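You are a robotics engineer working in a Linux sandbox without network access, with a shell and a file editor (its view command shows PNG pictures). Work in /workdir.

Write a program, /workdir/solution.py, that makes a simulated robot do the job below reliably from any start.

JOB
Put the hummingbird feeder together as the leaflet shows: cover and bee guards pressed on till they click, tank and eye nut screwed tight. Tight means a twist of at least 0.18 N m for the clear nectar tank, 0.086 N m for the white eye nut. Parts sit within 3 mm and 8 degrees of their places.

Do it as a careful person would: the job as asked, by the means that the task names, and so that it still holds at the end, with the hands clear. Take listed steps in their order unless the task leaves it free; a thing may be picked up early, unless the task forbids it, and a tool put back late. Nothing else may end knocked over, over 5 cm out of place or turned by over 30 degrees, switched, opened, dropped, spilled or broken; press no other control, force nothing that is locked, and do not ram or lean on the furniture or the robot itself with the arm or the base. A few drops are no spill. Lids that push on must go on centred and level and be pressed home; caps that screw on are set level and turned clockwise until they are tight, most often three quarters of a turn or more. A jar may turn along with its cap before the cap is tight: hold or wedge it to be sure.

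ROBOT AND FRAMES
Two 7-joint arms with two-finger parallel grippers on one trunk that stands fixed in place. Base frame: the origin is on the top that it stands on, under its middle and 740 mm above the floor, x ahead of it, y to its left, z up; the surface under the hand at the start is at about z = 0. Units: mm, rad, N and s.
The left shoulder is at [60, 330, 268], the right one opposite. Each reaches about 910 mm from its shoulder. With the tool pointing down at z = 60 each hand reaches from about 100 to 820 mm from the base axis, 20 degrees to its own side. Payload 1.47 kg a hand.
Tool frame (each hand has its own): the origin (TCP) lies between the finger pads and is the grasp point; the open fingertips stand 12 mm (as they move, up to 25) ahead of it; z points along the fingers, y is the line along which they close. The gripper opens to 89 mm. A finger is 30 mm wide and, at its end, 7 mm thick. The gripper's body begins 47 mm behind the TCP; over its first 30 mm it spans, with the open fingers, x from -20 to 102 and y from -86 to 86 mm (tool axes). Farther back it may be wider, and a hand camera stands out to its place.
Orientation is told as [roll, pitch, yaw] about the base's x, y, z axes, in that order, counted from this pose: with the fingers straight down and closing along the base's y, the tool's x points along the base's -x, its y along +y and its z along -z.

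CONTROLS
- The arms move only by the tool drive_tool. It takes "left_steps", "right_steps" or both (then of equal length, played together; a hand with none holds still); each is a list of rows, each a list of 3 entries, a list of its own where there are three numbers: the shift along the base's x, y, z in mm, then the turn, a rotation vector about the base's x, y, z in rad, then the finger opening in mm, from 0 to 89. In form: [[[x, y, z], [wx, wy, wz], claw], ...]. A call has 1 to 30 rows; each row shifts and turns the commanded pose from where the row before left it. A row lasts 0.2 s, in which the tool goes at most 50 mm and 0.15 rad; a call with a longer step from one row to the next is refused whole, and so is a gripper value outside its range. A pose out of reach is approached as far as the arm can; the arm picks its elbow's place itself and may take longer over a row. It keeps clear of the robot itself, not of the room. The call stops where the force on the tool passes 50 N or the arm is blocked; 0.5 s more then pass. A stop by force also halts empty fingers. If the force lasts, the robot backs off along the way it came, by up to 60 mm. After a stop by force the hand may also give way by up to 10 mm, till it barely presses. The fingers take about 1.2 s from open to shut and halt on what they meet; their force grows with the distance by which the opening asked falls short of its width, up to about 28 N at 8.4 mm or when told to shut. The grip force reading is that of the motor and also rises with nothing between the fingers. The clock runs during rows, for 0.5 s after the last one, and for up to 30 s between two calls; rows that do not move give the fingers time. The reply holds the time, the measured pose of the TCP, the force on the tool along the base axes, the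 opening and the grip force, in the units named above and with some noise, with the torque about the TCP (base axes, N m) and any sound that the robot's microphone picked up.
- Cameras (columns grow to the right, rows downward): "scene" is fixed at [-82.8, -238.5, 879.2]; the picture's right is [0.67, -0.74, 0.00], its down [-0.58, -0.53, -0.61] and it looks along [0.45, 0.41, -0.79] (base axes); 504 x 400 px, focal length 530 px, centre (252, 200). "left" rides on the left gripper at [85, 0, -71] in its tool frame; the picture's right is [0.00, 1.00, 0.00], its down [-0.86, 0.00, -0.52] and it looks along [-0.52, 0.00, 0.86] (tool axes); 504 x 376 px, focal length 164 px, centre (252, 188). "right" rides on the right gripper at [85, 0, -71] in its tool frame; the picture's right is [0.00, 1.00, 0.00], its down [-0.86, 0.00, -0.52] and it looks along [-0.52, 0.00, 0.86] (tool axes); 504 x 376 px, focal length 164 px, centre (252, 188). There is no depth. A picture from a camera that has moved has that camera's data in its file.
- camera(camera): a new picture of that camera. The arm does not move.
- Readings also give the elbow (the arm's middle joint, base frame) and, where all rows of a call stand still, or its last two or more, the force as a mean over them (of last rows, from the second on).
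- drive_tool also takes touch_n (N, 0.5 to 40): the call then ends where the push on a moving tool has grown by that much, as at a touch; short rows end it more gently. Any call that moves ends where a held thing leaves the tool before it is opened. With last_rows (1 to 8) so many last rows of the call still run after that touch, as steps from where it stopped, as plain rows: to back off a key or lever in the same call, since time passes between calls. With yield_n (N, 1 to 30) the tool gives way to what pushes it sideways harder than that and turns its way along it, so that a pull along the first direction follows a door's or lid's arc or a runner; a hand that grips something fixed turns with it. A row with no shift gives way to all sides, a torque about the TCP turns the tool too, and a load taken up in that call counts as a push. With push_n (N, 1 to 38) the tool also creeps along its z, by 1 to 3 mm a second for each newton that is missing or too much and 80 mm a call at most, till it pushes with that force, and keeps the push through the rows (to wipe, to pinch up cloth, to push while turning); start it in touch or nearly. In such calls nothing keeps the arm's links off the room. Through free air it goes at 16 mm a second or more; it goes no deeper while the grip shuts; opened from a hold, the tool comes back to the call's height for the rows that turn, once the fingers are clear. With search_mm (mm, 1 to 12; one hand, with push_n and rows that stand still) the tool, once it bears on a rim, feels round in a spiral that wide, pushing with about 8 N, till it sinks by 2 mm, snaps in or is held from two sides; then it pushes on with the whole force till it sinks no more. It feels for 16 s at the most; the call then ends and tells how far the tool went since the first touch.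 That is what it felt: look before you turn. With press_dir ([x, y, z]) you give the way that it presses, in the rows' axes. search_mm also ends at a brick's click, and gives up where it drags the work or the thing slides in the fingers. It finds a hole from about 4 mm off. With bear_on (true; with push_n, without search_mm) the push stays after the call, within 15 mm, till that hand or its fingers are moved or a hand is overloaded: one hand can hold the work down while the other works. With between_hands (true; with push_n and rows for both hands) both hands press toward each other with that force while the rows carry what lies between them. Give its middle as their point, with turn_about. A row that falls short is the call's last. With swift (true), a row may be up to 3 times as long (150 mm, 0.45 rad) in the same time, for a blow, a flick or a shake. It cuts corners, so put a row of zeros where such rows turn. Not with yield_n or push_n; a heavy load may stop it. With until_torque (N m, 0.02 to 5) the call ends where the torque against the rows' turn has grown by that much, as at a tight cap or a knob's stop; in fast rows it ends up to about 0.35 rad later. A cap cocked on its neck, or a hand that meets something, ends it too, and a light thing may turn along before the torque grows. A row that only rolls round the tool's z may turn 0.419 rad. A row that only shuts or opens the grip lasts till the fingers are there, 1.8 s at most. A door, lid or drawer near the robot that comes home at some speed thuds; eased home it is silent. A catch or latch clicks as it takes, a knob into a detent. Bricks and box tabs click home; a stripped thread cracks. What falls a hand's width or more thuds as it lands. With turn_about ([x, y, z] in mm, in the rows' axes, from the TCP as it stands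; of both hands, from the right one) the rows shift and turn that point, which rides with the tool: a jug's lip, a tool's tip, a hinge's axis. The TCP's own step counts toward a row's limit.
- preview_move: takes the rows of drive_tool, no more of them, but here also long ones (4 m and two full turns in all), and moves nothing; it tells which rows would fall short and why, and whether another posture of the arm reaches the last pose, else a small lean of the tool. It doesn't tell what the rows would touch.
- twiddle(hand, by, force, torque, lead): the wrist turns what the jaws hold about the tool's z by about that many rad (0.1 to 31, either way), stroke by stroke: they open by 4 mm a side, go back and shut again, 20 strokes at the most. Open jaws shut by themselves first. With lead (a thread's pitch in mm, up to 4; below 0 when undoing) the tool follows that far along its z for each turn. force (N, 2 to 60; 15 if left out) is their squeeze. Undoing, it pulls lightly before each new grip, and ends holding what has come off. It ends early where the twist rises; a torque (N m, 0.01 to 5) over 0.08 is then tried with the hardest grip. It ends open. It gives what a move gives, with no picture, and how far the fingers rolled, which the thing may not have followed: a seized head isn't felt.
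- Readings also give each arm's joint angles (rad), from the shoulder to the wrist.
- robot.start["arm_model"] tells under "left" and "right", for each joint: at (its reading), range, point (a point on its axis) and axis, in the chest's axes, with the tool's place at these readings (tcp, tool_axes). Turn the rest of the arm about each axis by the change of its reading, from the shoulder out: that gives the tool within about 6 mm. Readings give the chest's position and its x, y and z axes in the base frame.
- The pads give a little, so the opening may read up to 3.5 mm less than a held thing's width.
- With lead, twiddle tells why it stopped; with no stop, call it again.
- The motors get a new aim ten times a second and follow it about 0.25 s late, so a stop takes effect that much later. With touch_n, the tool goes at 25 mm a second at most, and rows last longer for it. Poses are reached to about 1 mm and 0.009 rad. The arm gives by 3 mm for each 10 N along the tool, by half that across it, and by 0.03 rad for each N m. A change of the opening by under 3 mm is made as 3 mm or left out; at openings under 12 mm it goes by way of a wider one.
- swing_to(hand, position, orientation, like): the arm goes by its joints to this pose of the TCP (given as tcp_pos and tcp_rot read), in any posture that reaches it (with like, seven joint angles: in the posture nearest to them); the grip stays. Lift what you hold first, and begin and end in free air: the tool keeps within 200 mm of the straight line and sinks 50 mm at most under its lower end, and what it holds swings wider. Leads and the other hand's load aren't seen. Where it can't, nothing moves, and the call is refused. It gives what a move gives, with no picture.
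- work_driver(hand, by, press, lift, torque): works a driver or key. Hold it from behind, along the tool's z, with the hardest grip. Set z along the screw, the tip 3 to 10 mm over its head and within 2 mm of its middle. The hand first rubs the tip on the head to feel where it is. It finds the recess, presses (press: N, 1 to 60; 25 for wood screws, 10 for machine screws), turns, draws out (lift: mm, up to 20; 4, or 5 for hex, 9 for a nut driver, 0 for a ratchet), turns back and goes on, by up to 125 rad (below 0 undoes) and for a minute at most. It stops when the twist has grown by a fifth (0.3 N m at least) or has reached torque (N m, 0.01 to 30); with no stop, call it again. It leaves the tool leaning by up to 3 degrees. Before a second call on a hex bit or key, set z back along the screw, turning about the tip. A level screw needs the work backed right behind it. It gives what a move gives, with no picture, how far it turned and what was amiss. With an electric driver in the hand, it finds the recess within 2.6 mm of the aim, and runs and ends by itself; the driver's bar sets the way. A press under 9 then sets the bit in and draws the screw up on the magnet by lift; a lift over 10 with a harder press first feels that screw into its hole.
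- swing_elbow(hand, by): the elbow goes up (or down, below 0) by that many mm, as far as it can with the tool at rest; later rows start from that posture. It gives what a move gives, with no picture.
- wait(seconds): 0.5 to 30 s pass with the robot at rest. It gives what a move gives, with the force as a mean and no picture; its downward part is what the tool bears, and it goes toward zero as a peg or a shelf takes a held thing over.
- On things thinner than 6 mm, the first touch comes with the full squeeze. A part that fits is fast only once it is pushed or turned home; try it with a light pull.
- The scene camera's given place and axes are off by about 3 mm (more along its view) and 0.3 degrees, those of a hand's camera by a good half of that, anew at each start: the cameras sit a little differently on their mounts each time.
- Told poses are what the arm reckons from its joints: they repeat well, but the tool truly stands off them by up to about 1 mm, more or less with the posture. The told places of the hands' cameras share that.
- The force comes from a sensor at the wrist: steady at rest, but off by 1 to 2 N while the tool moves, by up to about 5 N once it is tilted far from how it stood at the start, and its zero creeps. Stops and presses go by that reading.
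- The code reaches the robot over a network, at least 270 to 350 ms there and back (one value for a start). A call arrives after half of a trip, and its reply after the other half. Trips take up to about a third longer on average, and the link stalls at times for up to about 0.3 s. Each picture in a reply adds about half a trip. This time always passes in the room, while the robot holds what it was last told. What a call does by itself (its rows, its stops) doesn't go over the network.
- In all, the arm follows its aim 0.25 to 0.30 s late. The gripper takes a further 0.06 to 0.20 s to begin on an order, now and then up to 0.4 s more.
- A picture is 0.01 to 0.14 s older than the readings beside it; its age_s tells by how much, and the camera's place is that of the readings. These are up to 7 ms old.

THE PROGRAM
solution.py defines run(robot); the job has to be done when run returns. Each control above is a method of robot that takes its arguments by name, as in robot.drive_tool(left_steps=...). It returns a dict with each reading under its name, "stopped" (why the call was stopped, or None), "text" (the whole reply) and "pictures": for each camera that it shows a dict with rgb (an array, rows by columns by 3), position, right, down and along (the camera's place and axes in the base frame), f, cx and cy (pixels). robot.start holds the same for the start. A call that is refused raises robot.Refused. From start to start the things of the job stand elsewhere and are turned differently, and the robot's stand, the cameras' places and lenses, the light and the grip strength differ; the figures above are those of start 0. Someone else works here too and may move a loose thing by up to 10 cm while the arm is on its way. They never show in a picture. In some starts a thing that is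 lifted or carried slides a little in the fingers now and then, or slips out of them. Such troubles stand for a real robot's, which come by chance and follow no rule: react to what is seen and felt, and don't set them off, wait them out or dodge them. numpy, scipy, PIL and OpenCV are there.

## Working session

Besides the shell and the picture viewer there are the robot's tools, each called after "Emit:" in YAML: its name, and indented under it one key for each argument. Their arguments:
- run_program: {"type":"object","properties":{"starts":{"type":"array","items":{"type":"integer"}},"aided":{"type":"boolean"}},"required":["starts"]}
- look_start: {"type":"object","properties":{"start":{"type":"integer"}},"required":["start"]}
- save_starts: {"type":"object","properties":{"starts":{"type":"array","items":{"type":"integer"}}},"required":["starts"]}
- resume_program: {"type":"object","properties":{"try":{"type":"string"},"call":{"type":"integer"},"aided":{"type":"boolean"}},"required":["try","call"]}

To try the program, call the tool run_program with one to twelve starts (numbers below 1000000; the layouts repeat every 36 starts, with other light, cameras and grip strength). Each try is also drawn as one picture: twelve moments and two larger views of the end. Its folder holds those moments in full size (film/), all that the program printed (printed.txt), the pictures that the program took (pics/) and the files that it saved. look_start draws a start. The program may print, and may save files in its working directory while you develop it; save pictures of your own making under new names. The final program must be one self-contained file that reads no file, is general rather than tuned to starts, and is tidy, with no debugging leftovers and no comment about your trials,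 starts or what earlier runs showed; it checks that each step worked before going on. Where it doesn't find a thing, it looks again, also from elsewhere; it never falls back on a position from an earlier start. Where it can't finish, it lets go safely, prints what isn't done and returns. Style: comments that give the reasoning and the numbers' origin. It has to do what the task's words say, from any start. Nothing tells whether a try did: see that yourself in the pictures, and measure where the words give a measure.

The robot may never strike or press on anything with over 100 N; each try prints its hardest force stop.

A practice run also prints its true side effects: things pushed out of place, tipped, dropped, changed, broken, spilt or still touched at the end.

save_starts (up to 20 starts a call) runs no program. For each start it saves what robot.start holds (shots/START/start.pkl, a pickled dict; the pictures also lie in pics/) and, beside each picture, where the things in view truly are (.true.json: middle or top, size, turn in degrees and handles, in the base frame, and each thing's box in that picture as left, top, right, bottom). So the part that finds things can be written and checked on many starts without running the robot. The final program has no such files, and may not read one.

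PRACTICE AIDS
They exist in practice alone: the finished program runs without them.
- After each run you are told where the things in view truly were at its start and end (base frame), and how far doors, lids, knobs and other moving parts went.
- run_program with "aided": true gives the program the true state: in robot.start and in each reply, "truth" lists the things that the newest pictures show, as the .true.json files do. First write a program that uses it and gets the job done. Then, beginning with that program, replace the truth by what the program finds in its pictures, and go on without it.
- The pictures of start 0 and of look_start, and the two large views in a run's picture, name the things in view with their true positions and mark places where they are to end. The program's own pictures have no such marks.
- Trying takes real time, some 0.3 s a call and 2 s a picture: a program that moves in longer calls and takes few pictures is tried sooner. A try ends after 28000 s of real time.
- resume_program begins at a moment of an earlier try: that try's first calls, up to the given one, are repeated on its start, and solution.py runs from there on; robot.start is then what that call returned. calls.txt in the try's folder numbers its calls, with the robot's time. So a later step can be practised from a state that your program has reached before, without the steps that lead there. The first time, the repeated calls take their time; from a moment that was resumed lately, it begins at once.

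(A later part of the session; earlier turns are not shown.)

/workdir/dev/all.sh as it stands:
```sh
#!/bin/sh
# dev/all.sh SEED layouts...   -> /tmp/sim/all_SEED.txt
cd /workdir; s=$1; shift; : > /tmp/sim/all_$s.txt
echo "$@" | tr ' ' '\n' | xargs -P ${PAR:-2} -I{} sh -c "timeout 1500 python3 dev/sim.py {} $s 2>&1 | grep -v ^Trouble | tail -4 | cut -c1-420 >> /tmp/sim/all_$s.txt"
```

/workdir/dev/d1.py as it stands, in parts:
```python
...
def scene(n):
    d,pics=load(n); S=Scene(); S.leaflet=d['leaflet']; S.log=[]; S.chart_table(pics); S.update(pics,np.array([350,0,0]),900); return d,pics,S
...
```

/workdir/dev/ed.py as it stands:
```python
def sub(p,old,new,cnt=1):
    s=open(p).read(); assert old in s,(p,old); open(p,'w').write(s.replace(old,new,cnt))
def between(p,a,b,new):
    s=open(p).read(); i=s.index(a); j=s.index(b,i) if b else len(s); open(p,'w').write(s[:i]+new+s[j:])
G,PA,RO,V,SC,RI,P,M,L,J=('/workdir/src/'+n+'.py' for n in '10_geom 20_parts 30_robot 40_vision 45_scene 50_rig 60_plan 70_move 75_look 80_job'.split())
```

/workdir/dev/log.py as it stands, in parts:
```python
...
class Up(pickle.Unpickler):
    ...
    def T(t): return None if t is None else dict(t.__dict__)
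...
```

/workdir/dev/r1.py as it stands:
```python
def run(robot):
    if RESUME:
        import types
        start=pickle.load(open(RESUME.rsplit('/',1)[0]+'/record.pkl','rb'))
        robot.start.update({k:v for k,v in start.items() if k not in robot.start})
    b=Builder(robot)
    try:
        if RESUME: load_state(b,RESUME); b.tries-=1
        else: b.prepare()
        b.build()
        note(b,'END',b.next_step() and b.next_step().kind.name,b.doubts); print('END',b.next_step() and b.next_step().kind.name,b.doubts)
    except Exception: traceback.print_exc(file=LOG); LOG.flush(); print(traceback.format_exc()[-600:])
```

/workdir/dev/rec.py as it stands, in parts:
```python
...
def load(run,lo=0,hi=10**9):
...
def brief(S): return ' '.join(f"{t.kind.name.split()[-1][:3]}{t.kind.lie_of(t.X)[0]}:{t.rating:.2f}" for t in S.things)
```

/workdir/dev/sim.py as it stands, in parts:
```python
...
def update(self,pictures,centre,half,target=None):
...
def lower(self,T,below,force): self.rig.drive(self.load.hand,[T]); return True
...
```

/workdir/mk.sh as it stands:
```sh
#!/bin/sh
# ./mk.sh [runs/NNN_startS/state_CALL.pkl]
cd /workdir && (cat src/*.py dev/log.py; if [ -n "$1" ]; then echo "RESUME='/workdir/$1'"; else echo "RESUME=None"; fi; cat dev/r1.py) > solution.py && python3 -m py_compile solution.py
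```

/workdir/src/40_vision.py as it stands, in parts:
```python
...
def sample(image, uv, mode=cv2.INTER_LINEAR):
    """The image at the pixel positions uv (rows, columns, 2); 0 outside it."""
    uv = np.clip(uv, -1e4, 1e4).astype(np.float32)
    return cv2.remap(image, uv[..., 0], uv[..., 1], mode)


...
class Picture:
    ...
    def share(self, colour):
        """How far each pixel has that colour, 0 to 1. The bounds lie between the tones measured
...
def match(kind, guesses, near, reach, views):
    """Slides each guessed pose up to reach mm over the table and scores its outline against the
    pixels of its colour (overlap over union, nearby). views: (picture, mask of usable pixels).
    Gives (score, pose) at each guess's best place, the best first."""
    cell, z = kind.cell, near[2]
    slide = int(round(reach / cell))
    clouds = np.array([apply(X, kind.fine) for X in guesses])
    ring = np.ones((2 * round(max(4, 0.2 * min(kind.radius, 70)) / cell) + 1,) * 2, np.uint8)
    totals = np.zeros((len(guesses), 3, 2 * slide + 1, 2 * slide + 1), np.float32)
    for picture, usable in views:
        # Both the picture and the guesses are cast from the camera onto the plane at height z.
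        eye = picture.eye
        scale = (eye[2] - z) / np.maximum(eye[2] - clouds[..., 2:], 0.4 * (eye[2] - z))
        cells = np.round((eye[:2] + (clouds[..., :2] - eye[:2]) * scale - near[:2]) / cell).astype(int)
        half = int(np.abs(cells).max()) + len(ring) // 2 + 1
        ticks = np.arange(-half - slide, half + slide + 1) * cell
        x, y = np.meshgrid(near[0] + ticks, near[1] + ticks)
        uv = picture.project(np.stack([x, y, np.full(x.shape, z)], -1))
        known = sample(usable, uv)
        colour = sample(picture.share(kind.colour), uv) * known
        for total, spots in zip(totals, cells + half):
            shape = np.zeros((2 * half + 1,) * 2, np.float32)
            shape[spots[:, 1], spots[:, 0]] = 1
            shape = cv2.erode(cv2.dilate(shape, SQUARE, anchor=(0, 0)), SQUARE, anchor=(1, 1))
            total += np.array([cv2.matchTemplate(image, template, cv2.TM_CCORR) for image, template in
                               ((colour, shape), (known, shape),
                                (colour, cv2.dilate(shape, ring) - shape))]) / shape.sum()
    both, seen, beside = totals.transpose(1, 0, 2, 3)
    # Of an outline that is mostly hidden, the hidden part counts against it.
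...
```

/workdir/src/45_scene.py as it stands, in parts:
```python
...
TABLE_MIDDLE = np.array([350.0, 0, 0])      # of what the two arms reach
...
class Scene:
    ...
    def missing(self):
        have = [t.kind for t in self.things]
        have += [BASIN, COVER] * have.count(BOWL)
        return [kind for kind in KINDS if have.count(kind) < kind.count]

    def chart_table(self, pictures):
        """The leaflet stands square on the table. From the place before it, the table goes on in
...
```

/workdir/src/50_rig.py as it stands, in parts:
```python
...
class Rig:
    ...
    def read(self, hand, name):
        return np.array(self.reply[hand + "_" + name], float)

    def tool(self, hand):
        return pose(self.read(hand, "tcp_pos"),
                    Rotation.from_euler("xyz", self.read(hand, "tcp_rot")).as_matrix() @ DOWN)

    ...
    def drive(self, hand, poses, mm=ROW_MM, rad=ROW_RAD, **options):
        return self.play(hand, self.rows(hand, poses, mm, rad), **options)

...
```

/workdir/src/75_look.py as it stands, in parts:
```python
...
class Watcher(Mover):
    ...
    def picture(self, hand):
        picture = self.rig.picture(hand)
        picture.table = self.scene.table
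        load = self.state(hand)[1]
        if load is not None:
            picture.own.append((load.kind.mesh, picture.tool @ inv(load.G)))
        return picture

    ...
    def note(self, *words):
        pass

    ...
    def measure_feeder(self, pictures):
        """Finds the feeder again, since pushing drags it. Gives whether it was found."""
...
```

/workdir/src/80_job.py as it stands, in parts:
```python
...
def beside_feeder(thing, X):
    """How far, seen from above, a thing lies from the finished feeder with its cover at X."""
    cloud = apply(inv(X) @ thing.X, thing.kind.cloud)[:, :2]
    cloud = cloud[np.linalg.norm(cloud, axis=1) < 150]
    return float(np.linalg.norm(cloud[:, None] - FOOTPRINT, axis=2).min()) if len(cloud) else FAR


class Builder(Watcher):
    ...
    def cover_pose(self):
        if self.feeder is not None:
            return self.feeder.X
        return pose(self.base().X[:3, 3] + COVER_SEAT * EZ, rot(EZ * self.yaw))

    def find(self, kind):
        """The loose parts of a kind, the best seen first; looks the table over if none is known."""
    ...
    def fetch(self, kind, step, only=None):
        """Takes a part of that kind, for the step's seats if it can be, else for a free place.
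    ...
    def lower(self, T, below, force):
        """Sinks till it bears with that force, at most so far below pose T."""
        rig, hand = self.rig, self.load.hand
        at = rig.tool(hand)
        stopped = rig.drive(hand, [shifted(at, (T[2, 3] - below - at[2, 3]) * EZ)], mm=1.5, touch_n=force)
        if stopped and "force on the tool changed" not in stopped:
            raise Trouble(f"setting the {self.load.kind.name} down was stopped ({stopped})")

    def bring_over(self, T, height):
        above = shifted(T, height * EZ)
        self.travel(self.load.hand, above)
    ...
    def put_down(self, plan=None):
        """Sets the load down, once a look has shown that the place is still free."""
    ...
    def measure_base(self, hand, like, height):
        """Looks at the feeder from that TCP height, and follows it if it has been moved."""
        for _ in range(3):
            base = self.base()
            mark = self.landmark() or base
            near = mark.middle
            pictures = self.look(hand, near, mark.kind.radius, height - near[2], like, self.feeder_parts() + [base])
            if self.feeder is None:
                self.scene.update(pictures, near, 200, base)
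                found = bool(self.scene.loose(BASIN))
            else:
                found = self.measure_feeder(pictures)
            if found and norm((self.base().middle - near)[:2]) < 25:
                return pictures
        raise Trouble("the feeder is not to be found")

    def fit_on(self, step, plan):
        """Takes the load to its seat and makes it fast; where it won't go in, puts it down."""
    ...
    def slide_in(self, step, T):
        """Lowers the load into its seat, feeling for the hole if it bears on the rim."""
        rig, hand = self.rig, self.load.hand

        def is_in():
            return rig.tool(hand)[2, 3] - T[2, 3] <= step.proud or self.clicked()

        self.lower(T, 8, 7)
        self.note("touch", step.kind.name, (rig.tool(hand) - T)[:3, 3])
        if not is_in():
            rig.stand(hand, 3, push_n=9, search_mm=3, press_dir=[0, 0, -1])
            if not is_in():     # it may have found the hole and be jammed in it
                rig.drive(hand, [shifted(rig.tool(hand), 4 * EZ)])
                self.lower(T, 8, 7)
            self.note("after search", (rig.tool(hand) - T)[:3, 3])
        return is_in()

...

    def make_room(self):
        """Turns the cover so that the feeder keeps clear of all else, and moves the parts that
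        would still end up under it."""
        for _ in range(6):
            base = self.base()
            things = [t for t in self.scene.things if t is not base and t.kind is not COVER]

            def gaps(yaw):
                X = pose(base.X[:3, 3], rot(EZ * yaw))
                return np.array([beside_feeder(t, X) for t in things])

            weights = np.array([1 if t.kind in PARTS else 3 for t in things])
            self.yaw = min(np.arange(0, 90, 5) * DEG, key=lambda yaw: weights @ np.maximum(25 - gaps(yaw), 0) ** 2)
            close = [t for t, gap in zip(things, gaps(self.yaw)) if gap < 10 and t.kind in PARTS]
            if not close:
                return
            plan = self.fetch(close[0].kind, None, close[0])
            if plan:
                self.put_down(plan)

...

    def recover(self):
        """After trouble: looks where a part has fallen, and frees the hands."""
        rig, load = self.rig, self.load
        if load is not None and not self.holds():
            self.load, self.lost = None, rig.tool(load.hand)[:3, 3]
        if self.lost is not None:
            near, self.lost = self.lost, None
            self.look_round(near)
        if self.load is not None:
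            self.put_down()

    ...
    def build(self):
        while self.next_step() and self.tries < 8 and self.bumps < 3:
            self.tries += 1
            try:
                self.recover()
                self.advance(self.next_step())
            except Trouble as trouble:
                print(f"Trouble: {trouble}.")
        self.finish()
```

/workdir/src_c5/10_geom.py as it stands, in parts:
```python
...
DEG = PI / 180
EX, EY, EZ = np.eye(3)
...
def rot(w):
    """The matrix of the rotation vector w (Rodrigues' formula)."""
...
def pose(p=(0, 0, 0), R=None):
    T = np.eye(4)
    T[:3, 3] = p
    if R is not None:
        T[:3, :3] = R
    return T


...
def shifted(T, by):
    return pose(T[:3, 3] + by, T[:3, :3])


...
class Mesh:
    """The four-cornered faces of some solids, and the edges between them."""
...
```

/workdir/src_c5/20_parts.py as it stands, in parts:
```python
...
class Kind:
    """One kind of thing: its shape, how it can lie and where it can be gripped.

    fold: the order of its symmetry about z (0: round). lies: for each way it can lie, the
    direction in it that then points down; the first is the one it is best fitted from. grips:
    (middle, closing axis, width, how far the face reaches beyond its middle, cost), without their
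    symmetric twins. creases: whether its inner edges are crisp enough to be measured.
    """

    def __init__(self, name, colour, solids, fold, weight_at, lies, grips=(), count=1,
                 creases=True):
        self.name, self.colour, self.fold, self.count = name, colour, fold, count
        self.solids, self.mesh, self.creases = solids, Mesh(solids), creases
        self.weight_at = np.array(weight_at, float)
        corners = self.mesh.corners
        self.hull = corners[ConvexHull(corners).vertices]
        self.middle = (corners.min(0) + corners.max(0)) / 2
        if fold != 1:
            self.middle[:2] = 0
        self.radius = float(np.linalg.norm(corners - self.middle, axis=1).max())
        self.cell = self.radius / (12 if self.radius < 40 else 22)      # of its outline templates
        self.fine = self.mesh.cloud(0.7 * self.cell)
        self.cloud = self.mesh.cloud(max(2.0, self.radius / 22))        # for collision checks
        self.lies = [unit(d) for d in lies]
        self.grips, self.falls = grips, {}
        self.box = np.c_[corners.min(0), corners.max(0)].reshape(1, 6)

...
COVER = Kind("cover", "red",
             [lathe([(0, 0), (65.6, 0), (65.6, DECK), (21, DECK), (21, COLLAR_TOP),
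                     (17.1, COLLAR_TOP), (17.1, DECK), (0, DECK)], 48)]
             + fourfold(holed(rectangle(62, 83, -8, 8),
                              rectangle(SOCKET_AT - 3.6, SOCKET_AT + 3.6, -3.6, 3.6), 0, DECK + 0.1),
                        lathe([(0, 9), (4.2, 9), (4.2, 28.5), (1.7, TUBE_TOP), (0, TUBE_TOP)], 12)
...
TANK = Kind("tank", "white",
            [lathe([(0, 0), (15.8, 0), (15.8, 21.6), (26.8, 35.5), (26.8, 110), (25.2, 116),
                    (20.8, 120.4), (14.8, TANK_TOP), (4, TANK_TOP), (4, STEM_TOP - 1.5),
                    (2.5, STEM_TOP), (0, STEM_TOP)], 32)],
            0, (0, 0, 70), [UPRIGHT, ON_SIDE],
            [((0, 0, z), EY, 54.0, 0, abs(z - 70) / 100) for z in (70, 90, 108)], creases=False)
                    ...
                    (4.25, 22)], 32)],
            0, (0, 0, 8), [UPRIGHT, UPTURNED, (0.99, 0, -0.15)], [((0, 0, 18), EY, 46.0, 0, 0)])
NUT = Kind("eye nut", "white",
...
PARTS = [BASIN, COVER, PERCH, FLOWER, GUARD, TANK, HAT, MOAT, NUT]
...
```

```bash
cd /workdir && cat dev/sim.py; cat /tmp/sim/all_0.txt | cut -c1-300
```

```text
# kinematic dry run with perfect sight: python3 dev/sim.py LAYOUT [seed] ; env DIST=n moves n things, DROP=p
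import os,sys,pickle,glob,json,types,time
os.environ['OMP_NUM_THREADS']=os.environ['OPENBLAS_NUM_THREADS']='1'
N=int(sys.argv[1]); SEED=int(sys.argv[2]) if len(sys.argv)>2 else 0
D=f'/tmp/sim/{N}_{SEED}'; os.makedirs(D,exist_ok=True); os.chdir(D)
for f in sorted(glob.glob('/workdir/src/*.py'))+['/workdir/dev/log.py']: exec(compile(open(f).read(),f,'exec'))
cv2.setNumThreads(1); rng=np.random.default_rng(SEED*100+N)
START=pickle.load(open(f'/workdir/shots/{N}/start.pkl','rb'))
pack=lambda r:None
ARMS={h:Arm(START,h) for h in HANDS}
lp=f'/workdir/v/leaflet{N}.pkl'
if not os.path.exists(lp):
    w=Watcher(types.SimpleNamespace(start=START)); w.find_leaflet(); pickle.dump(w.scene.leaflet,open(lp,'wb'))
LEAF=pickle.load(open(lp,'rb'))
TRUE=[]; seen={}
for f in glob.glob(f'/workdir/shots/{N}/pics/*.true.json'):
    for t in json.load(open(f))['things']: seen[t['name'],tuple(t['centre'])]=t
for t in seen.values():
    k=next(k for k in KINDS if k.name.split()[-1]==t['name'].split()[-1])
    lie=0 if t['tilt']<30 else {TANK:1,NUT:1}.get(k,2 if k is PERCH else 1)
    TRUE.append(Thing(k,k.lying(k.lies[lie],t['yaw']*DEG,t['centre'])))
pts=np.array([apply(inv(LEAF),t.middle) for t in TRUE]); YL,YH=pts[:,1].min()-120,pts[:,1].max()+120
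m=(YL+YH)/2; YL,YH=min(YL,m-700),max(YH,m+700)
OUT=apply(LEAF,[(-635,YL,0),(215,YL,0),(215,YH,0),(-635,YH,0)])
BODY=np.concatenate([MAST[:3]]+[placed(pose(a.shoulder*(1,1,0)),LINKS[0]) for a in ARMS.values()])
def room_for(k,X,but=None,gap=8):
    c=apply(X,k.cloud); l=apply(inv(LEAF),c)
    if l[:,0].max()>-25 and (np.abs(l[:,1]).min()<230 or l[:,0].max()>150) or l[:,0].min()<-600 or l[:,1].min()<YL+40 or l[:,1].max()>YH-40: return False
    if ball_gaps(BODY,np.c_[c,0*c[:,0]]).min()<14: return False
    if min(norm((c.mean(0)-a.shoulder)[:2]) for a in ARMS.values())>780: return False
    return all(box_distances(t.kind.box,apply(inv(t.X),c)).min()>gap for t in TRUE if t is not but and norm(t.middle-c.mean(0))<t.kind.radius+k.radius+gap)
for k in (BAR,TANK,BLOCK,COVER,HAT,MOAT,NUT,GUARD,FLOWER,PERCH):
    while sum(t.kind is k for t in TRUE)<k.count:
        X=k.lying(k.lies[int(k in(TANK,NUT))],rng.uniform(-PI,PI),apply(LEAF,(rng.uniform(-560,-40),rng.uniform(YL+100,YH-100),0)))
        if room_for(k,X) and X[0,3]>40: TRUE.append(Thing(k,X))
EV=[]
def event(*w): EV.append(' '.join(map(fmt,w))); note(None,'EVENT',*w)
class Sim:
    class Refused(Exception): pass
    def __init__(s):
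        s.start=START; s.q={h:np.array(START[h+'_joint angles']) for h in HANDS}; s.T={h:ARMS[h].frames(s.q[h])[-1] for h in HANDS}
        s.op={h:89. for h in HANDS}; s.held=None; s.quiet=False; s.dist=0
    def reply(s,text='',stopped=None):
        r=dict(stopped=stopped,text=text,pictures={})
        for h in HANDS: r.update({h+'_tcp_pos':s.T[h][:3,3].round(1).tolist(),h+'_tcp_rot':Rotation.from_matrix(s.T[h][:3,:3]@DOWN).as_euler('xyz').round(4).tolist(),h+'_joint angles':s.q[h].round(3).tolist(),h+'_opening':s.op[h],h+'_contact_force':[0,0,0],h+'_ft_torque':[0,0,0]})
        return r
    def solve(s,h,T,q0):
        a=ARMS[h]; q=q0.copy(); free=np.ones(7)
        for it in range(25):
            F=a.frames(q); e=np.r_[T[:3,3]-F[5][:3,3],300*rotvec(T[:3,:3]@F[5][:3,:3].T)]
            if norm(e)<.3: break
            ax=np.array([EZ,F[1][:3,1],F[2][:3,2],F[3][:3,1],F[3][:3,2],F[4][:3,1],F[4][:3,2]])*a.signs[:,None]
            at=np.array([F[1][:3,3]]*3+[F[3][:3,3]]+[F[4][:3,3]]*2+[F[5][:3,3]])
            Jm=np.c_[np.cross(ax,F[5][:3,3]-at),300*ax].T*free*(1,1,.6,1,.6,1,1.5)
            q=q+np.clip(Jm.T@np.linalg.solve(Jm@Jm.T+30*np.eye(6),e)*(1,1,.6,1,.6,1,1.5),-.3,.3)
            c=np.clip(q,a.limits[:,0],a.limits[:,1]); free[c!=q]=0; q=c
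        if norm(e)>2: return None,'joint'
        b=a.balls(q); g=min(ball_gaps(b,b)[CAN_MEET].min(),ball_gaps(b[LINK_OF>=2],np.r_[MAST,ARMS[other(h)].balls(s.q[other(h)])]).min())
        if g<7*math.sin(T[:3,3].sum()/40+5*T[0,0]+SEED): return None,'self'
        return q,''
    def walk(s,h,rows,real):
        T,q=s.T[h],s.q[h]
        for n,(d,w,op) in enumerate(rows):
            if real and (norm(d)>50 or norm(w)>(.419 if abs(unit(w)@T[:3,2])>.99 else .15)): event('LONG ROW',norm(d),norm(w))
            m=max(1,math.ceil(max(norm(d)/(16 if real else 30),norm(w)/.14)))
            for _ in range(m*(norm(d)+norm(w)>0)):
                U=pose(T[:3,3]+np.array(d)/m,rot(np.array(w)/m)@T[:3,:3]); q2,why=s.solve(h,U,q)
                if q2 is None: return f'would fall short row {n+1} {why}'
                T,q=U,q2
                if real: s.T[h],s.q[h]=T,q; s.carry(h); s.hits(h)
            if real: s.grip(h,op)
        return 'every row is in reach'
    def carry(s,h):
        if s.held and s.held[0]==h: s.held[1].X=s.T[h]@s.held[2]
    def hits(s,h):
        if s.quiet or (SEATING[0] and TARGET[0] and TARGET[0].kind is TANK and norm(s.T[h][:2,3]-TARGET[0].X[:2,3])<10): return
        t=s.held[1] if s.held and s.held[0]==h else None
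        r=Room(ARMS[h],MAST,[u for u in TRUE if u is not t],None); g=r.gap(s.T[h],hand_boxes(s.op[h]))
        r2=Room(ARMS[h],MAST,[],LEAF); g2=r2.gap(s.T[h],hand_boxes(s.op[h]))+10
        if min(g,g2,lowest(s.T[h],hand_boxes(s.op[h])))<-.5 and not(EV and EV[-1].startswith(f'HIT {NC[0]+1} ')): event('HIT',NC[0]+1,h,g,g2)
    def grip(s,h,op):
        if s.held and s.held[0]==h:
            if op>s.op[h]+2: s.release(); s.op[h]=op
        elif op==0 and s.op[h]>0:
            s.op[h]=0.
            for t in TRUE:
                c=apply(inv(s.T[h])@t.X,t.kind.cloud); c=c[(abs(c[:,0])<15.5)&(abs(c[:,1])<45)&(c[:,2]<tip_z(WIDTH[0]))&(c[:,2]>-25)]
                if len(c) and t is TARGET[0]: s.op[h]=WIDTH[0]-1; s.held=(h,t,inv(s.T[h])@t.X)
        else: s.op[h]=op
    def release(s,fall=False):
        t=s.held[1]; s.held=None
        if fall or not SEATING[0]:
            k=t.kind; d=k.settle(-t.X[2,:3]); R=rot(align(t.X[:3,:3]@d,-EZ))@t.X[:3,:3]; m=t.middle
            for n in range(200):
                p=m+(rng.normal(size=3)*(15+n) if fall else 0); X=pose(np.r_[p[:2]-(R@k.middle)[:2],(k.hull@d).max()],R)
                if fall and k.radius<35: X=k.lying(k.lies[rng.integers(len(k.lies))],rng.uniform(0,7),p)
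                if not fall or room_for(k,X,t,1): break
            t.X=X
    def drive_tool(s,left_steps=None,right_steps=None,**o):
        h='left' if left_steps else 'right'; rows=left_steps or right_steps; assert len(rows)<=30
        txt=s.walk(h,rows,True)
        if 'short' in txt: event('SHORT',NC[0]+1,txt)
        if s.held and len(rows)>8 and not s.quiet and rng.random()<float(os.environ.get('DROP',0)) and s.held[1].kind.radius<35: event('drop',s.held[1].kind.name); s.release(True); s.op[h]=0.
        return s.reply()
    def preview_move(s,left_steps=None,right_steps=None):
        rows=left_steps or right_steps
        if len(rows)>30 or sum(norm(r[0]) for r in rows)>4000 or sum(norm(r[1]) for r in rows)>4*PI: event('PREVIEW REFUSED'); raise s.Refused('long')
        return dict(stopped=None,pictures={},text=s.walk('left' if left_steps else 'right',rows,False))
    def swing_elbow(s,hand,by):
        q=ARMS[hand].posture(s.T[hand])
        if q is not None and abs(q[4]-s.q[hand][4])<1.7: s.q[hand]=q
        return s.reply()
    def swing_to(s,hand,position,orientation,like): event('swing',NC[0]); s.q[hand]=np.array(like); s.T[hand]=pose(position,Rotation.from_euler('xyz',orientation).as_matrix()@DOWN); return s.reply()
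    def wait(s,seconds): return s.reply()
    def camera(s,camera):
        if camera=='scene': return dict(stopped=None,text='taken',pictures=START['pictures'])
        T=s.T[camera]; R=T[:3,:3]
        return dict(stopped=None,text='taken',pictures={camera:dict(rgb=np.zeros((376,504,3),np.uint8),f=164,cx=252,cy=188,position=apply(T,CAMERA),right=R@(0,1,0),down=R@(-.856,0,-.517),along=R@(-.517,0,.856))})
S=Sim(); WIDTH=[0]; TARGET=[None]; SEATING=[False]
def twin(t): return min((u for u in TRUE if u.kind is t.kind or (t.kind is BOWL and u.kind is COVER)),key=lambda u:norm(u.middle-t.middle))
def update(self,pictures,centre,half,target=None):
    def visible(t): return norm((t.middle-centre)[:2])<half+t.kind.radius and self.views(t.middle+.5*t.kind.radius*PROBES,pictures,[u for u in self.things if norm(u.middle-t.middle)>1])
    for t in list(self.things):
        if t.seat is None and t.kind is not BOWL and (v:=visible(t)):
            u=twin(t)
            if norm(u.middle-t.middle)>15 or (S.held and u is S.held[1]): self.things.remove(t)
            else: t.X,t.range=u.X.copy(),min(t.range,norm(v[0].eye-t.middle))
    for u in TRUE:
        if u.seat is None and not(S.held and u is S.held[1]) and not any(t.kind is u.kind and norm(t.middle-u.middle)<15 for t in self.things) and (v:=visible(u)):
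            t=Thing(u.kind,u.X.copy()); t.rating,t.range=.9,norm(v[0].eye-u.middle); self.things.append(t)
Scene.update=update
Scene.chart_table=lambda self,p:setattr(self,'table',Table(LEAF,np.array([-635,YL]),np.array([215,YH])))
Watcher.find_leaflet=lambda self:setattr(self.scene,'leaflet',LEAF)
Watcher.follow_load=lambda self,p:None
Watcher.measure_feeder=lambda self,p:True
fit=lambda kind,X,*a,**k:(X,1.0)
match=lambda kind,g,*a:[(1.0,g[0])]
Scene.masks=lambda *a:[]
save_state=lambda b:None
_take=Builder.take
def take(self,thing,plan):
    TARGET[0]=u=twin(thing); WIDTH[0]=plan.width; SEATING[0]=False
    if S.dist<int(os.environ.get('DIST',0)) and rng.random()<.2:
        for _ in range(50):
            X=turned(shifted(u.X,level(rng.uniform(0,7))*rng.uniform(60,100)),EZ*rng.normal(),u.middle)
            X=shifted(turned(u.X,EZ*rng.normal(),u.middle),level(rng.uniform(0,7))*rng.uniform(60,100))
            if room_for(u.kind,X,u): u.X=X; S.dist+=1; event('moved',u.kind.name,u.middle.round()); TARGET[0]=None; break
    return _take(self,thing,plan)
Builder.take=take
def lower(self,T,below,force): self.rig.drive(self.load.hand,[T]); return True
Builder.lower=lower
_slide=Builder.slide_in
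def slide(self,step,T):
    SEATING[0]=True; r=_slide(self,step,T); TARGET[0].seat=1
    if step.kind is COVER: next(t for t in TRUE if t.kind is BASIN).seat=1
    return r
Builder.slide_in=slide
Builder.clicked=lambda self:True; Builder.caught=lambda self:True
_tw=[0]
def twist(self,hand): _tw[0]+=1; return 0. if _tw[0]%7 else .5
Rig.twist=twist
b=Builder(S); t0=time.time()
try:
    b.prepare()
    if not os.environ.get('NB'): b.build()
except Exception: traceback.print_exc()
T_=[l.split('TROUBLE')[1].strip() for l in open('notes.txt') if 'TROUBLE' in l]
print(N,SEED,'DONE' if not b.next_step() else 'FAILED '+b.next_step().kind.name,f'{NC[0]} calls {time.time()-t0:.0f}s aside',len(b.aside),'|',EV[:8],T_[:8])
if os.environ.get('X'): exec(os.environ['X'])
12 0 DONE 688 calls 75s aside 2 | [] []
10 0 FAILED perch 351 calls 86s aside 1 | [] ["the left hand can't get at the perch"]
5 0 DONE 638 calls 60s aside 2 | [] []
6 0 DONE 662 calls 88s aside 2 | [] []
7 0 DONE 631 calls 92s aside 2 | [] []
11 0 DONE 650 calls 90s aside 2 | ['SHORT 478 would fall short row 16 joint', 'SHORT 479 would fall short row 1 joint'] ['the right hand did not arrive (out of reach)']
14 0 DONE 568 calls 79s aside 2 | ['SHORT 420 would fall short row 10 self'] ['the left hand did not arrive (out of reach)']
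17 0 DONE 715 calls 56s aside 2 | [] ["the right hand can't get a view", "the right hand can't get a view"]
15 0 DONE 756 calls 101s aside 2 | [] ["the left hand can't get a view", "the left hand can't get a view", "the left hand can't get a view"]
33 0 DONE 561 calls 46s aside 2 | ['swing 415'] []
18 0 DONE 626 calls 63s aside 2 | [] []
20 0 DONE 641 calls 54s aside 2 | ['swing 444'] []
```

```bash
cd /workdir && cat > /tmp/e.py <<'E'
exec(open('dev/ed.py').read())
sub(PA,'''    symmetric twins. creases: whether its inner edges are crisp enough to be measured.
''','''    symmetric twins. creases: whether its inner edges are crisp enough to be measured. glare: the
    width of a shiny floor in it, which mirrors the room instead of showing its colour.
''')
sub(PA,'''                 creases=True):''','''                 creases=True, glare=0.0):''')
sub(PA,'''        self.solids, self.mesh, self.creases = solids, Mesh(solids), creases
''','''        self.solids, self.mesh, self.creases, self.glare = solids, Mesh(solids), creases, glare
''')
sub(PA,'''[((0, 0, 18), EY, 46.0, 0, 0)])''','''[((0, 0, 18), EY, 46.0, 0, 0)],
            glare=14.0)''')
sub(V,'''        colour = sample(picture.share(kind.colour), uv) * known
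''','''        colour = cv2.morphologyEx(sample(picture.share(kind.colour), uv) * known,
                                  cv2.MORPH_CLOSE, patch) * known
''')
sub(V,'''    totals = np.zeros((len(guesses), 3,''','''    patch = cv2.getStructuringElement(cv2.MORPH_ELLIPSE, (2 * round(kind.glare / 2 / cell) + 1,) * 2)
    totals = np.zeros((len(guesses), 3,''')
E
python3 /tmp/e.py; cat > /tmp/t.py <<'E'
exec(open('/workdir/dev/rec.py').read())
import re
for r in sys.argv[1:]:
    w,P=load(r,0,48); pics=list(P.values())[:12]; S=w.scene
    t=time.time(); S.chart_table(pics); S.update(pics,TABLE_MIDDLE,900)
    print(r,len(pics),f'{time.time()-t:.0f}s',[k.name for k in S.missing()],brief(S))
E
(python3 /tmp/t.py 028_start12 028_start14 028_start1 &  python3 /tmp/t.py 028_start5 028_start7 028_start10; wait)
```

```text
028_start12 12 9s [] bar0:0.69 blo0:0.55 hat0:0.82 bas0:0.71 cov0:0.62 flo0:0.78 flo0:0.78 flo0:0.78 nut1:0.73 flo0:0.68 tan1:0.50 per0:0.67 per0:0.65 per0:0.55 per0:0.50 moa0:0.41 gua0:0.66 gua0:0.62 gua0:0.47 gua0:0.32
028_start14 12 13s [] bar0:0.77 blo0:0.58 hat0:0.75 cov0:0.67 bas0:0.64 tan1:0.78 flo0:0.74 flo0:0.72 flo0:0.70 flo0:0.52 nut0:0.51 per0:0.69 per0:0.63 moa0:0.51 per0:0.43 per0:0.41 gua0:0.74 gua0:0.69 gua0:0.68 gua0:0.65
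028_start1 12 10s [] bar0:0.81 blo0:0.61 hat0:0.93 bas0:0.85 cov0:0.79 flo0:0.85 flo0:0.81 flo0:0.80 flo0:0.78 nut1:0.76 tan1:0.62 per0:0.62 per0:0.62 moa0:0.61 per0:0.58 per0:0.52 gua0:0.74 gua0:0.73 gua0:0.60 gua0:0.60
028_start5 12 10s [] blo0:0.64 bar0:0.54 hat0:0.84 bas0:0.75 cov0:0.73 tan1:0.77 flo0:0.73 nut1:0.73 flo0:0.69 flo0:0.68 flo0:0.62 per0:0.70 per0:0.63 per0:0.59 moa0:0.58 per0:0.57 gua0:0.69 gua0:0.66 gua0:0.59 gua0:0.51
028_start7 12 10s [] blo0:0.67 bar0:0.62 hat0:0.94 bas0:0.83 cov0:0.80 flo0:0.76 tan1:0.74 nut1:0.74 flo0:0.73 flo0:0.71 flo0:0.71 moa0:0.75 per0:0.66 per0:0.65 per0:0.65 per0:0.58 gua0:0.70 gua0:0.69 gua0:0.53 gua0:0.44
028_start10 11 15s [] bar0:0.81 blo0:0.52 cov0:0.90 hat0:0.88 bas0:0.56 tan1:0.59 flo0:0.55 flo0:0.50 nut1:0.50 flo0:0.49 flo0:0.38 moa0:0.77 per0:0.62 per3:0.45 per0:0.45 per0:0.45 gua0:0.58 gua0:0.51 gua0:0.46 gua0:0.44
```

```bash
cd /workdir && grep -h "seated\|touch\|after search\|SLIP" runs/028_start5/notes.txt runs/028_start1/notes.txt | cut -c1-120 | head -70
```

```text
#310 358s touch cover [ 0.7  -0.12  2.06]
#340 393s touch perch [-0.07 -0.21  0.32]
#346 397s seated perch [ 0.47 -0.53  0.83] 1.05 0.97 0.67
#371 426s touch perch [0.33 0.35 0.92]
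#378 432s seated perch [ 0.48 -0.3  -2.83] 1.33 1.00 0.59
#401 460s touch perch [0.5  0.24 0.24]
#407 466s seated perch [-0.57 -0.71  1.47] 3.36 0.89 0.52
#431 502s touch perch [ 1.04 -0.74  0.42]
#438 509s seated perch [-0.33 -0.83 -4.67] 1.62 1.00 0.56
#461 541s touch flower [-0.02 -0.    0.29]
#467 547s seated flower [-0.25 -0.22 -0.14] 1.18 0.96 0.72
#494 582s touch flower [ 0.56 -0.54 -0.14]
#501 589s seated flower [ 0.23 -0.17 -0.56] 0.81 0.90 0.74
#526 619s touch flower [ 0.   -0.49 15.57]
#527 665s after search [ 2.1  -2.69 -1.23]
#534 672s seated flower [-0.   -0.38 -0.3 ] 1.95 0.92 0.75
#557 707s touch flower [0.24 0.2  0.54]
#564 713s seated flower [-0.1   0.37 -0.97] 1.33 0.93 0.76
#586 739s touch bee guard [ 0.9  -0.41  1.33]
#593 749s seated bee guard [-0.19  0.29  1.83] 9.93 0.99 0.80
#614 775s touch bee guard [-0.   -0.01  1.05]
#624 795s seated bee guard [ 0.08  0.3  -1.38] 2.40 0.97 0.79
#649 828s touch bee guard [0.18 0.04 0.21]
#657 840s seated bee guard [-0.33 -0.43 -0.15] 5.83 1.00 0.78
#683 878s touch bee guard [ 0.16 -0.35  0.94]
#691 891s seated bee guard [ 0.12  0.08 -0.25] 0.51 0.99 0.74
#709 915s SLIP
#744 962s touch tank [-0.25  0.1   9.7 ]
#778 1069s seated tank [-0.54 -0.6  -0.19] 0.37 0.90 0.87
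#804 1120s touch rain hat [-0.38 -0.31 -0.78]
#810 1127s seated rain hat [0.1  0.15 0.  ] 0.19 0.94 0.80
#859 1187s touch ant moat [ 0.27 -0.15 30.19]
#860 1276s after search [ 3.07  0.45 -2.41]
#866 1286s seated ant moat [-0.11  0.09 -0.76] 0.93 0.90 0.78
#915 1370s touch eye nut [-0.16  0.24  6.85]
#1017 2005s seated eye nut [ 2.03 -0.47  0.4 ] 9.16 0.64 0.32
#86 121s touch cover [ 0.04 -0.07  2.28]
#111 155s SLIP
#117 163s touch perch [ 0.79  0.32 -1.23]
#124 169s seated perch [ 0.24 -0.26 -0.37] 1.10 1.00 0.66
#148 196s touch perch [0.52 0.63 0.8 ]
#155 203s seated perch [-0.06  1.47 -3.55] 1.71 1.00 0.64
#200 252s touch perch [ 0.52 -0.43  0.63]
#207 258s seated perch [-0.7  -0.32 -2.68] 3.73 0.99 0.59
#227 281s touch perch [-0.06 -0.98  1.09]
#233 286s seated perch [-0.4   0.01  1.4 ] 2.81 1.00 0.69
#266 333s touch flower [ 0.37  0.3  -1.13]
#276 344s seated flower [-1.05 -0.47  0.6 ] 1.68 0.89 0.63
#295 368s touch flower [-0.07 -0.04  0.21]
#302 374s seated flower [-0.23 -0.15  0.22] 1.23 0.94 0.72
#326 403s touch flower [ 0.96  0.65 17.26]
#327 443s after search [3.96 0.45 1.06]
#334 451s seated flower [-0.36 -0.73  0.31] 2.68 0.88 0.76
#353 479s touch flower [ 1.03  0.32 16.72]
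#354 526s after search [ 2.13 -2.28 -0.28]
#360 532s seated flower [ 0.05 -0.74  0.97] 2.72 0.93 0.60
#384 568s touch bee guard [ 0.33 -0.02  2.43]
#405 614s seated bee guard [-0.47 -0.13  0.22] 4.52 0.95 0.79
#425 647s touch bee guard [0.02 0.53 2.32]
#434 687s seated bee guard [0.14 0.51 4.03] 14.36 0.98 0.73
#504 791s SLIP
#509 801s touch bee guard [-0.03 -0.68  4.79]
#510 822s after search [-2.23  2.12 -2.51]
#529 865s seated bee guard [-0.11 -0.01  0.1 ] 2.25 0.99 0.78
```

```bash
cd /workdir && cat > /tmp/e.py <<'E'
exec(open('dev/ed.py').read())
sub(J,'''        """Sinks till it bears with that force, at most so far below pose T."""''','''        """Sinks till it bears with that force, at most so far below pose T; False if it doesn't."""''')
sub(J,'''was stopped ({stopped})")

    def bring_over''','''was stopped ({stopped})")
        return bool(stopped)

    def bring_over''')
sub(J,'''        self.lower(T, 8, 7)
        self.note("touch"''','''        if not self.lower(T, 10, 7):
            return False
        self.note("touch"''')
sub(J,'''                rig.drive(hand, [shifted(rig.tool(hand), 4 * EZ)])
                self.lower(T, 8, 7)
''','''                rig.drive(hand, [shifted(rig.tool(hand), 4 * EZ)])
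                if not self.lower(T, 10, 7):
                    return False
''')
between(J,'    def make_room(self):','    def recover(self):','''    def make_room(self, width):
        """Moves away the parts that are within that width of where the feeder will be. Before
        the cover is on, it is first given the turn that keeps the feeder clearest of all else."""
        for _ in range(6):
            base = self.base()
            things = [t for t in self.scene.things
                      if t is not base and t.seat is None and t.kind is not COVER]
            if self.feeder is None:
                def crowding(yaw):
                    X = pose(base.X[:3, 3], rot(EZ * yaw))
                    return sum((1 if t.kind in PARTS else 3) * max(25 - beside_feeder(t, X), 0) ** 2
                               for t in things)
                self.yaw = min(np.arange(0, 90, 5) * DEG, key=crowding)
            close = [t for t in things if t.kind in PARTS and beside_feeder(t, self.cover_pose()) < width]
            if not close:
                return
            plan = self.fetch(close[0].kind, None, close[0])
            if plan:
                self.put_down(plan)

    def advance(self, step):
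        """One try at bringing one part of the step nearer to its seat."""
        if TANK in self.scene.missing():        # standing, it is tall enough to be in the arms' way
            self.find(TANK)
        if self.tries == 5:     # something may be in the hand's way at the seat
            self.make_room(35)
        elif step.kind is COVER and self.tries < 3:
            self.make_room(10)
        plan = self.fetch(step.kind, step)
        if plan and isinstance(plan.goal, Seat):
            self.fit_on(step, plan)
        elif plan:
            self.put_down(plan)

''')
sub(J,'''                found = self.measure_feeder(pictures)
''','''                found = self.measure_feeder(pictures)
                if found:
                    self.scene.update(pictures, self.feeder.middle, 170)
''')
sub(J,'self.tries < 8','self.tries < 10')
E
python3 /tmp/e.py; sed -i 's/^def lower(self,T,below,force): .*/def lower(self,T,below,force): self.rig.drive(self.load.hand,[T]); return True/' dev/sim.py; dev/all.sh 0 10 20; cat /tmp/sim/all_0.txt
```

```text
10 0 DONE 628 calls 50s aside 2 | ['swing 89', 'swing 451'] []
20 0 DONE 641 calls 51s aside 2 | ['swing 444'] []
```

```bash
cd /workdir && cat >> dev/log.py <<'E'
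import builtins
def print(*a,**k):
    if not(a and str(a[0]).startswith('Trouble')): builtins.print(*a,**k)
E
./mk.sh; for d in runs/028_*; do stat -c '%w %y %n' $d/log.txt | cut -c12-19,47-55,72-; done; cat dev/s.py; du -sh runs; df -h . | tail -1
```

```text
08:36:50 08:54:09 runs/028_start1/log.txt
08:36:41 08:45:21 runs/028_start10/log.txt
08:36:41 08:50:05 runs/028_start12/log.txt
08:36:42 08:53:58 runs/028_start14/log.txt
08:36:50 09:10:18 runs/028_start5/log.txt
08:36:42 08:50:27 runs/028_start7/log.txt
# summary of runs: python3 dev/s.py 028 029 ...
import sys,glob,re
for a in sys.argv[1:]:
  for d in sorted(glob.glob(f'/workdir/runs/{a}*')):
    try: L=open(d+'/notes.txt').read().split('\n')
    except Exception: continue
    out=[]
    for l in L:
        m=re.match(r'#(\d+) (\d+)s (.*)',l)
        if not m: continue
        n,t,w=m.groups()
        if w.startswith('====='): p=w.split(); out.append(f"{p[-3][:3]}{p[-1] if p[-1]!='1' else ''}@{n}")
        elif w.startswith('TROUBLE'): out.append('!'+w[8:60]+'!')
        elif w.startswith('SLIP'): out.append('SLIP')
        elif w.startswith('after search'): out.append('srch')
        elif w.startswith('survey'): out.append('S'+w[7:w.index(']')+1].replace("'",''))
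        elif w.startswith('END'): out.append(f'{w} @{n} {t}s')
    print(d.split('/')[-1],' '.join(out))
999M	runs
/dev/vda        252G  2.5G   79G   4% /
```

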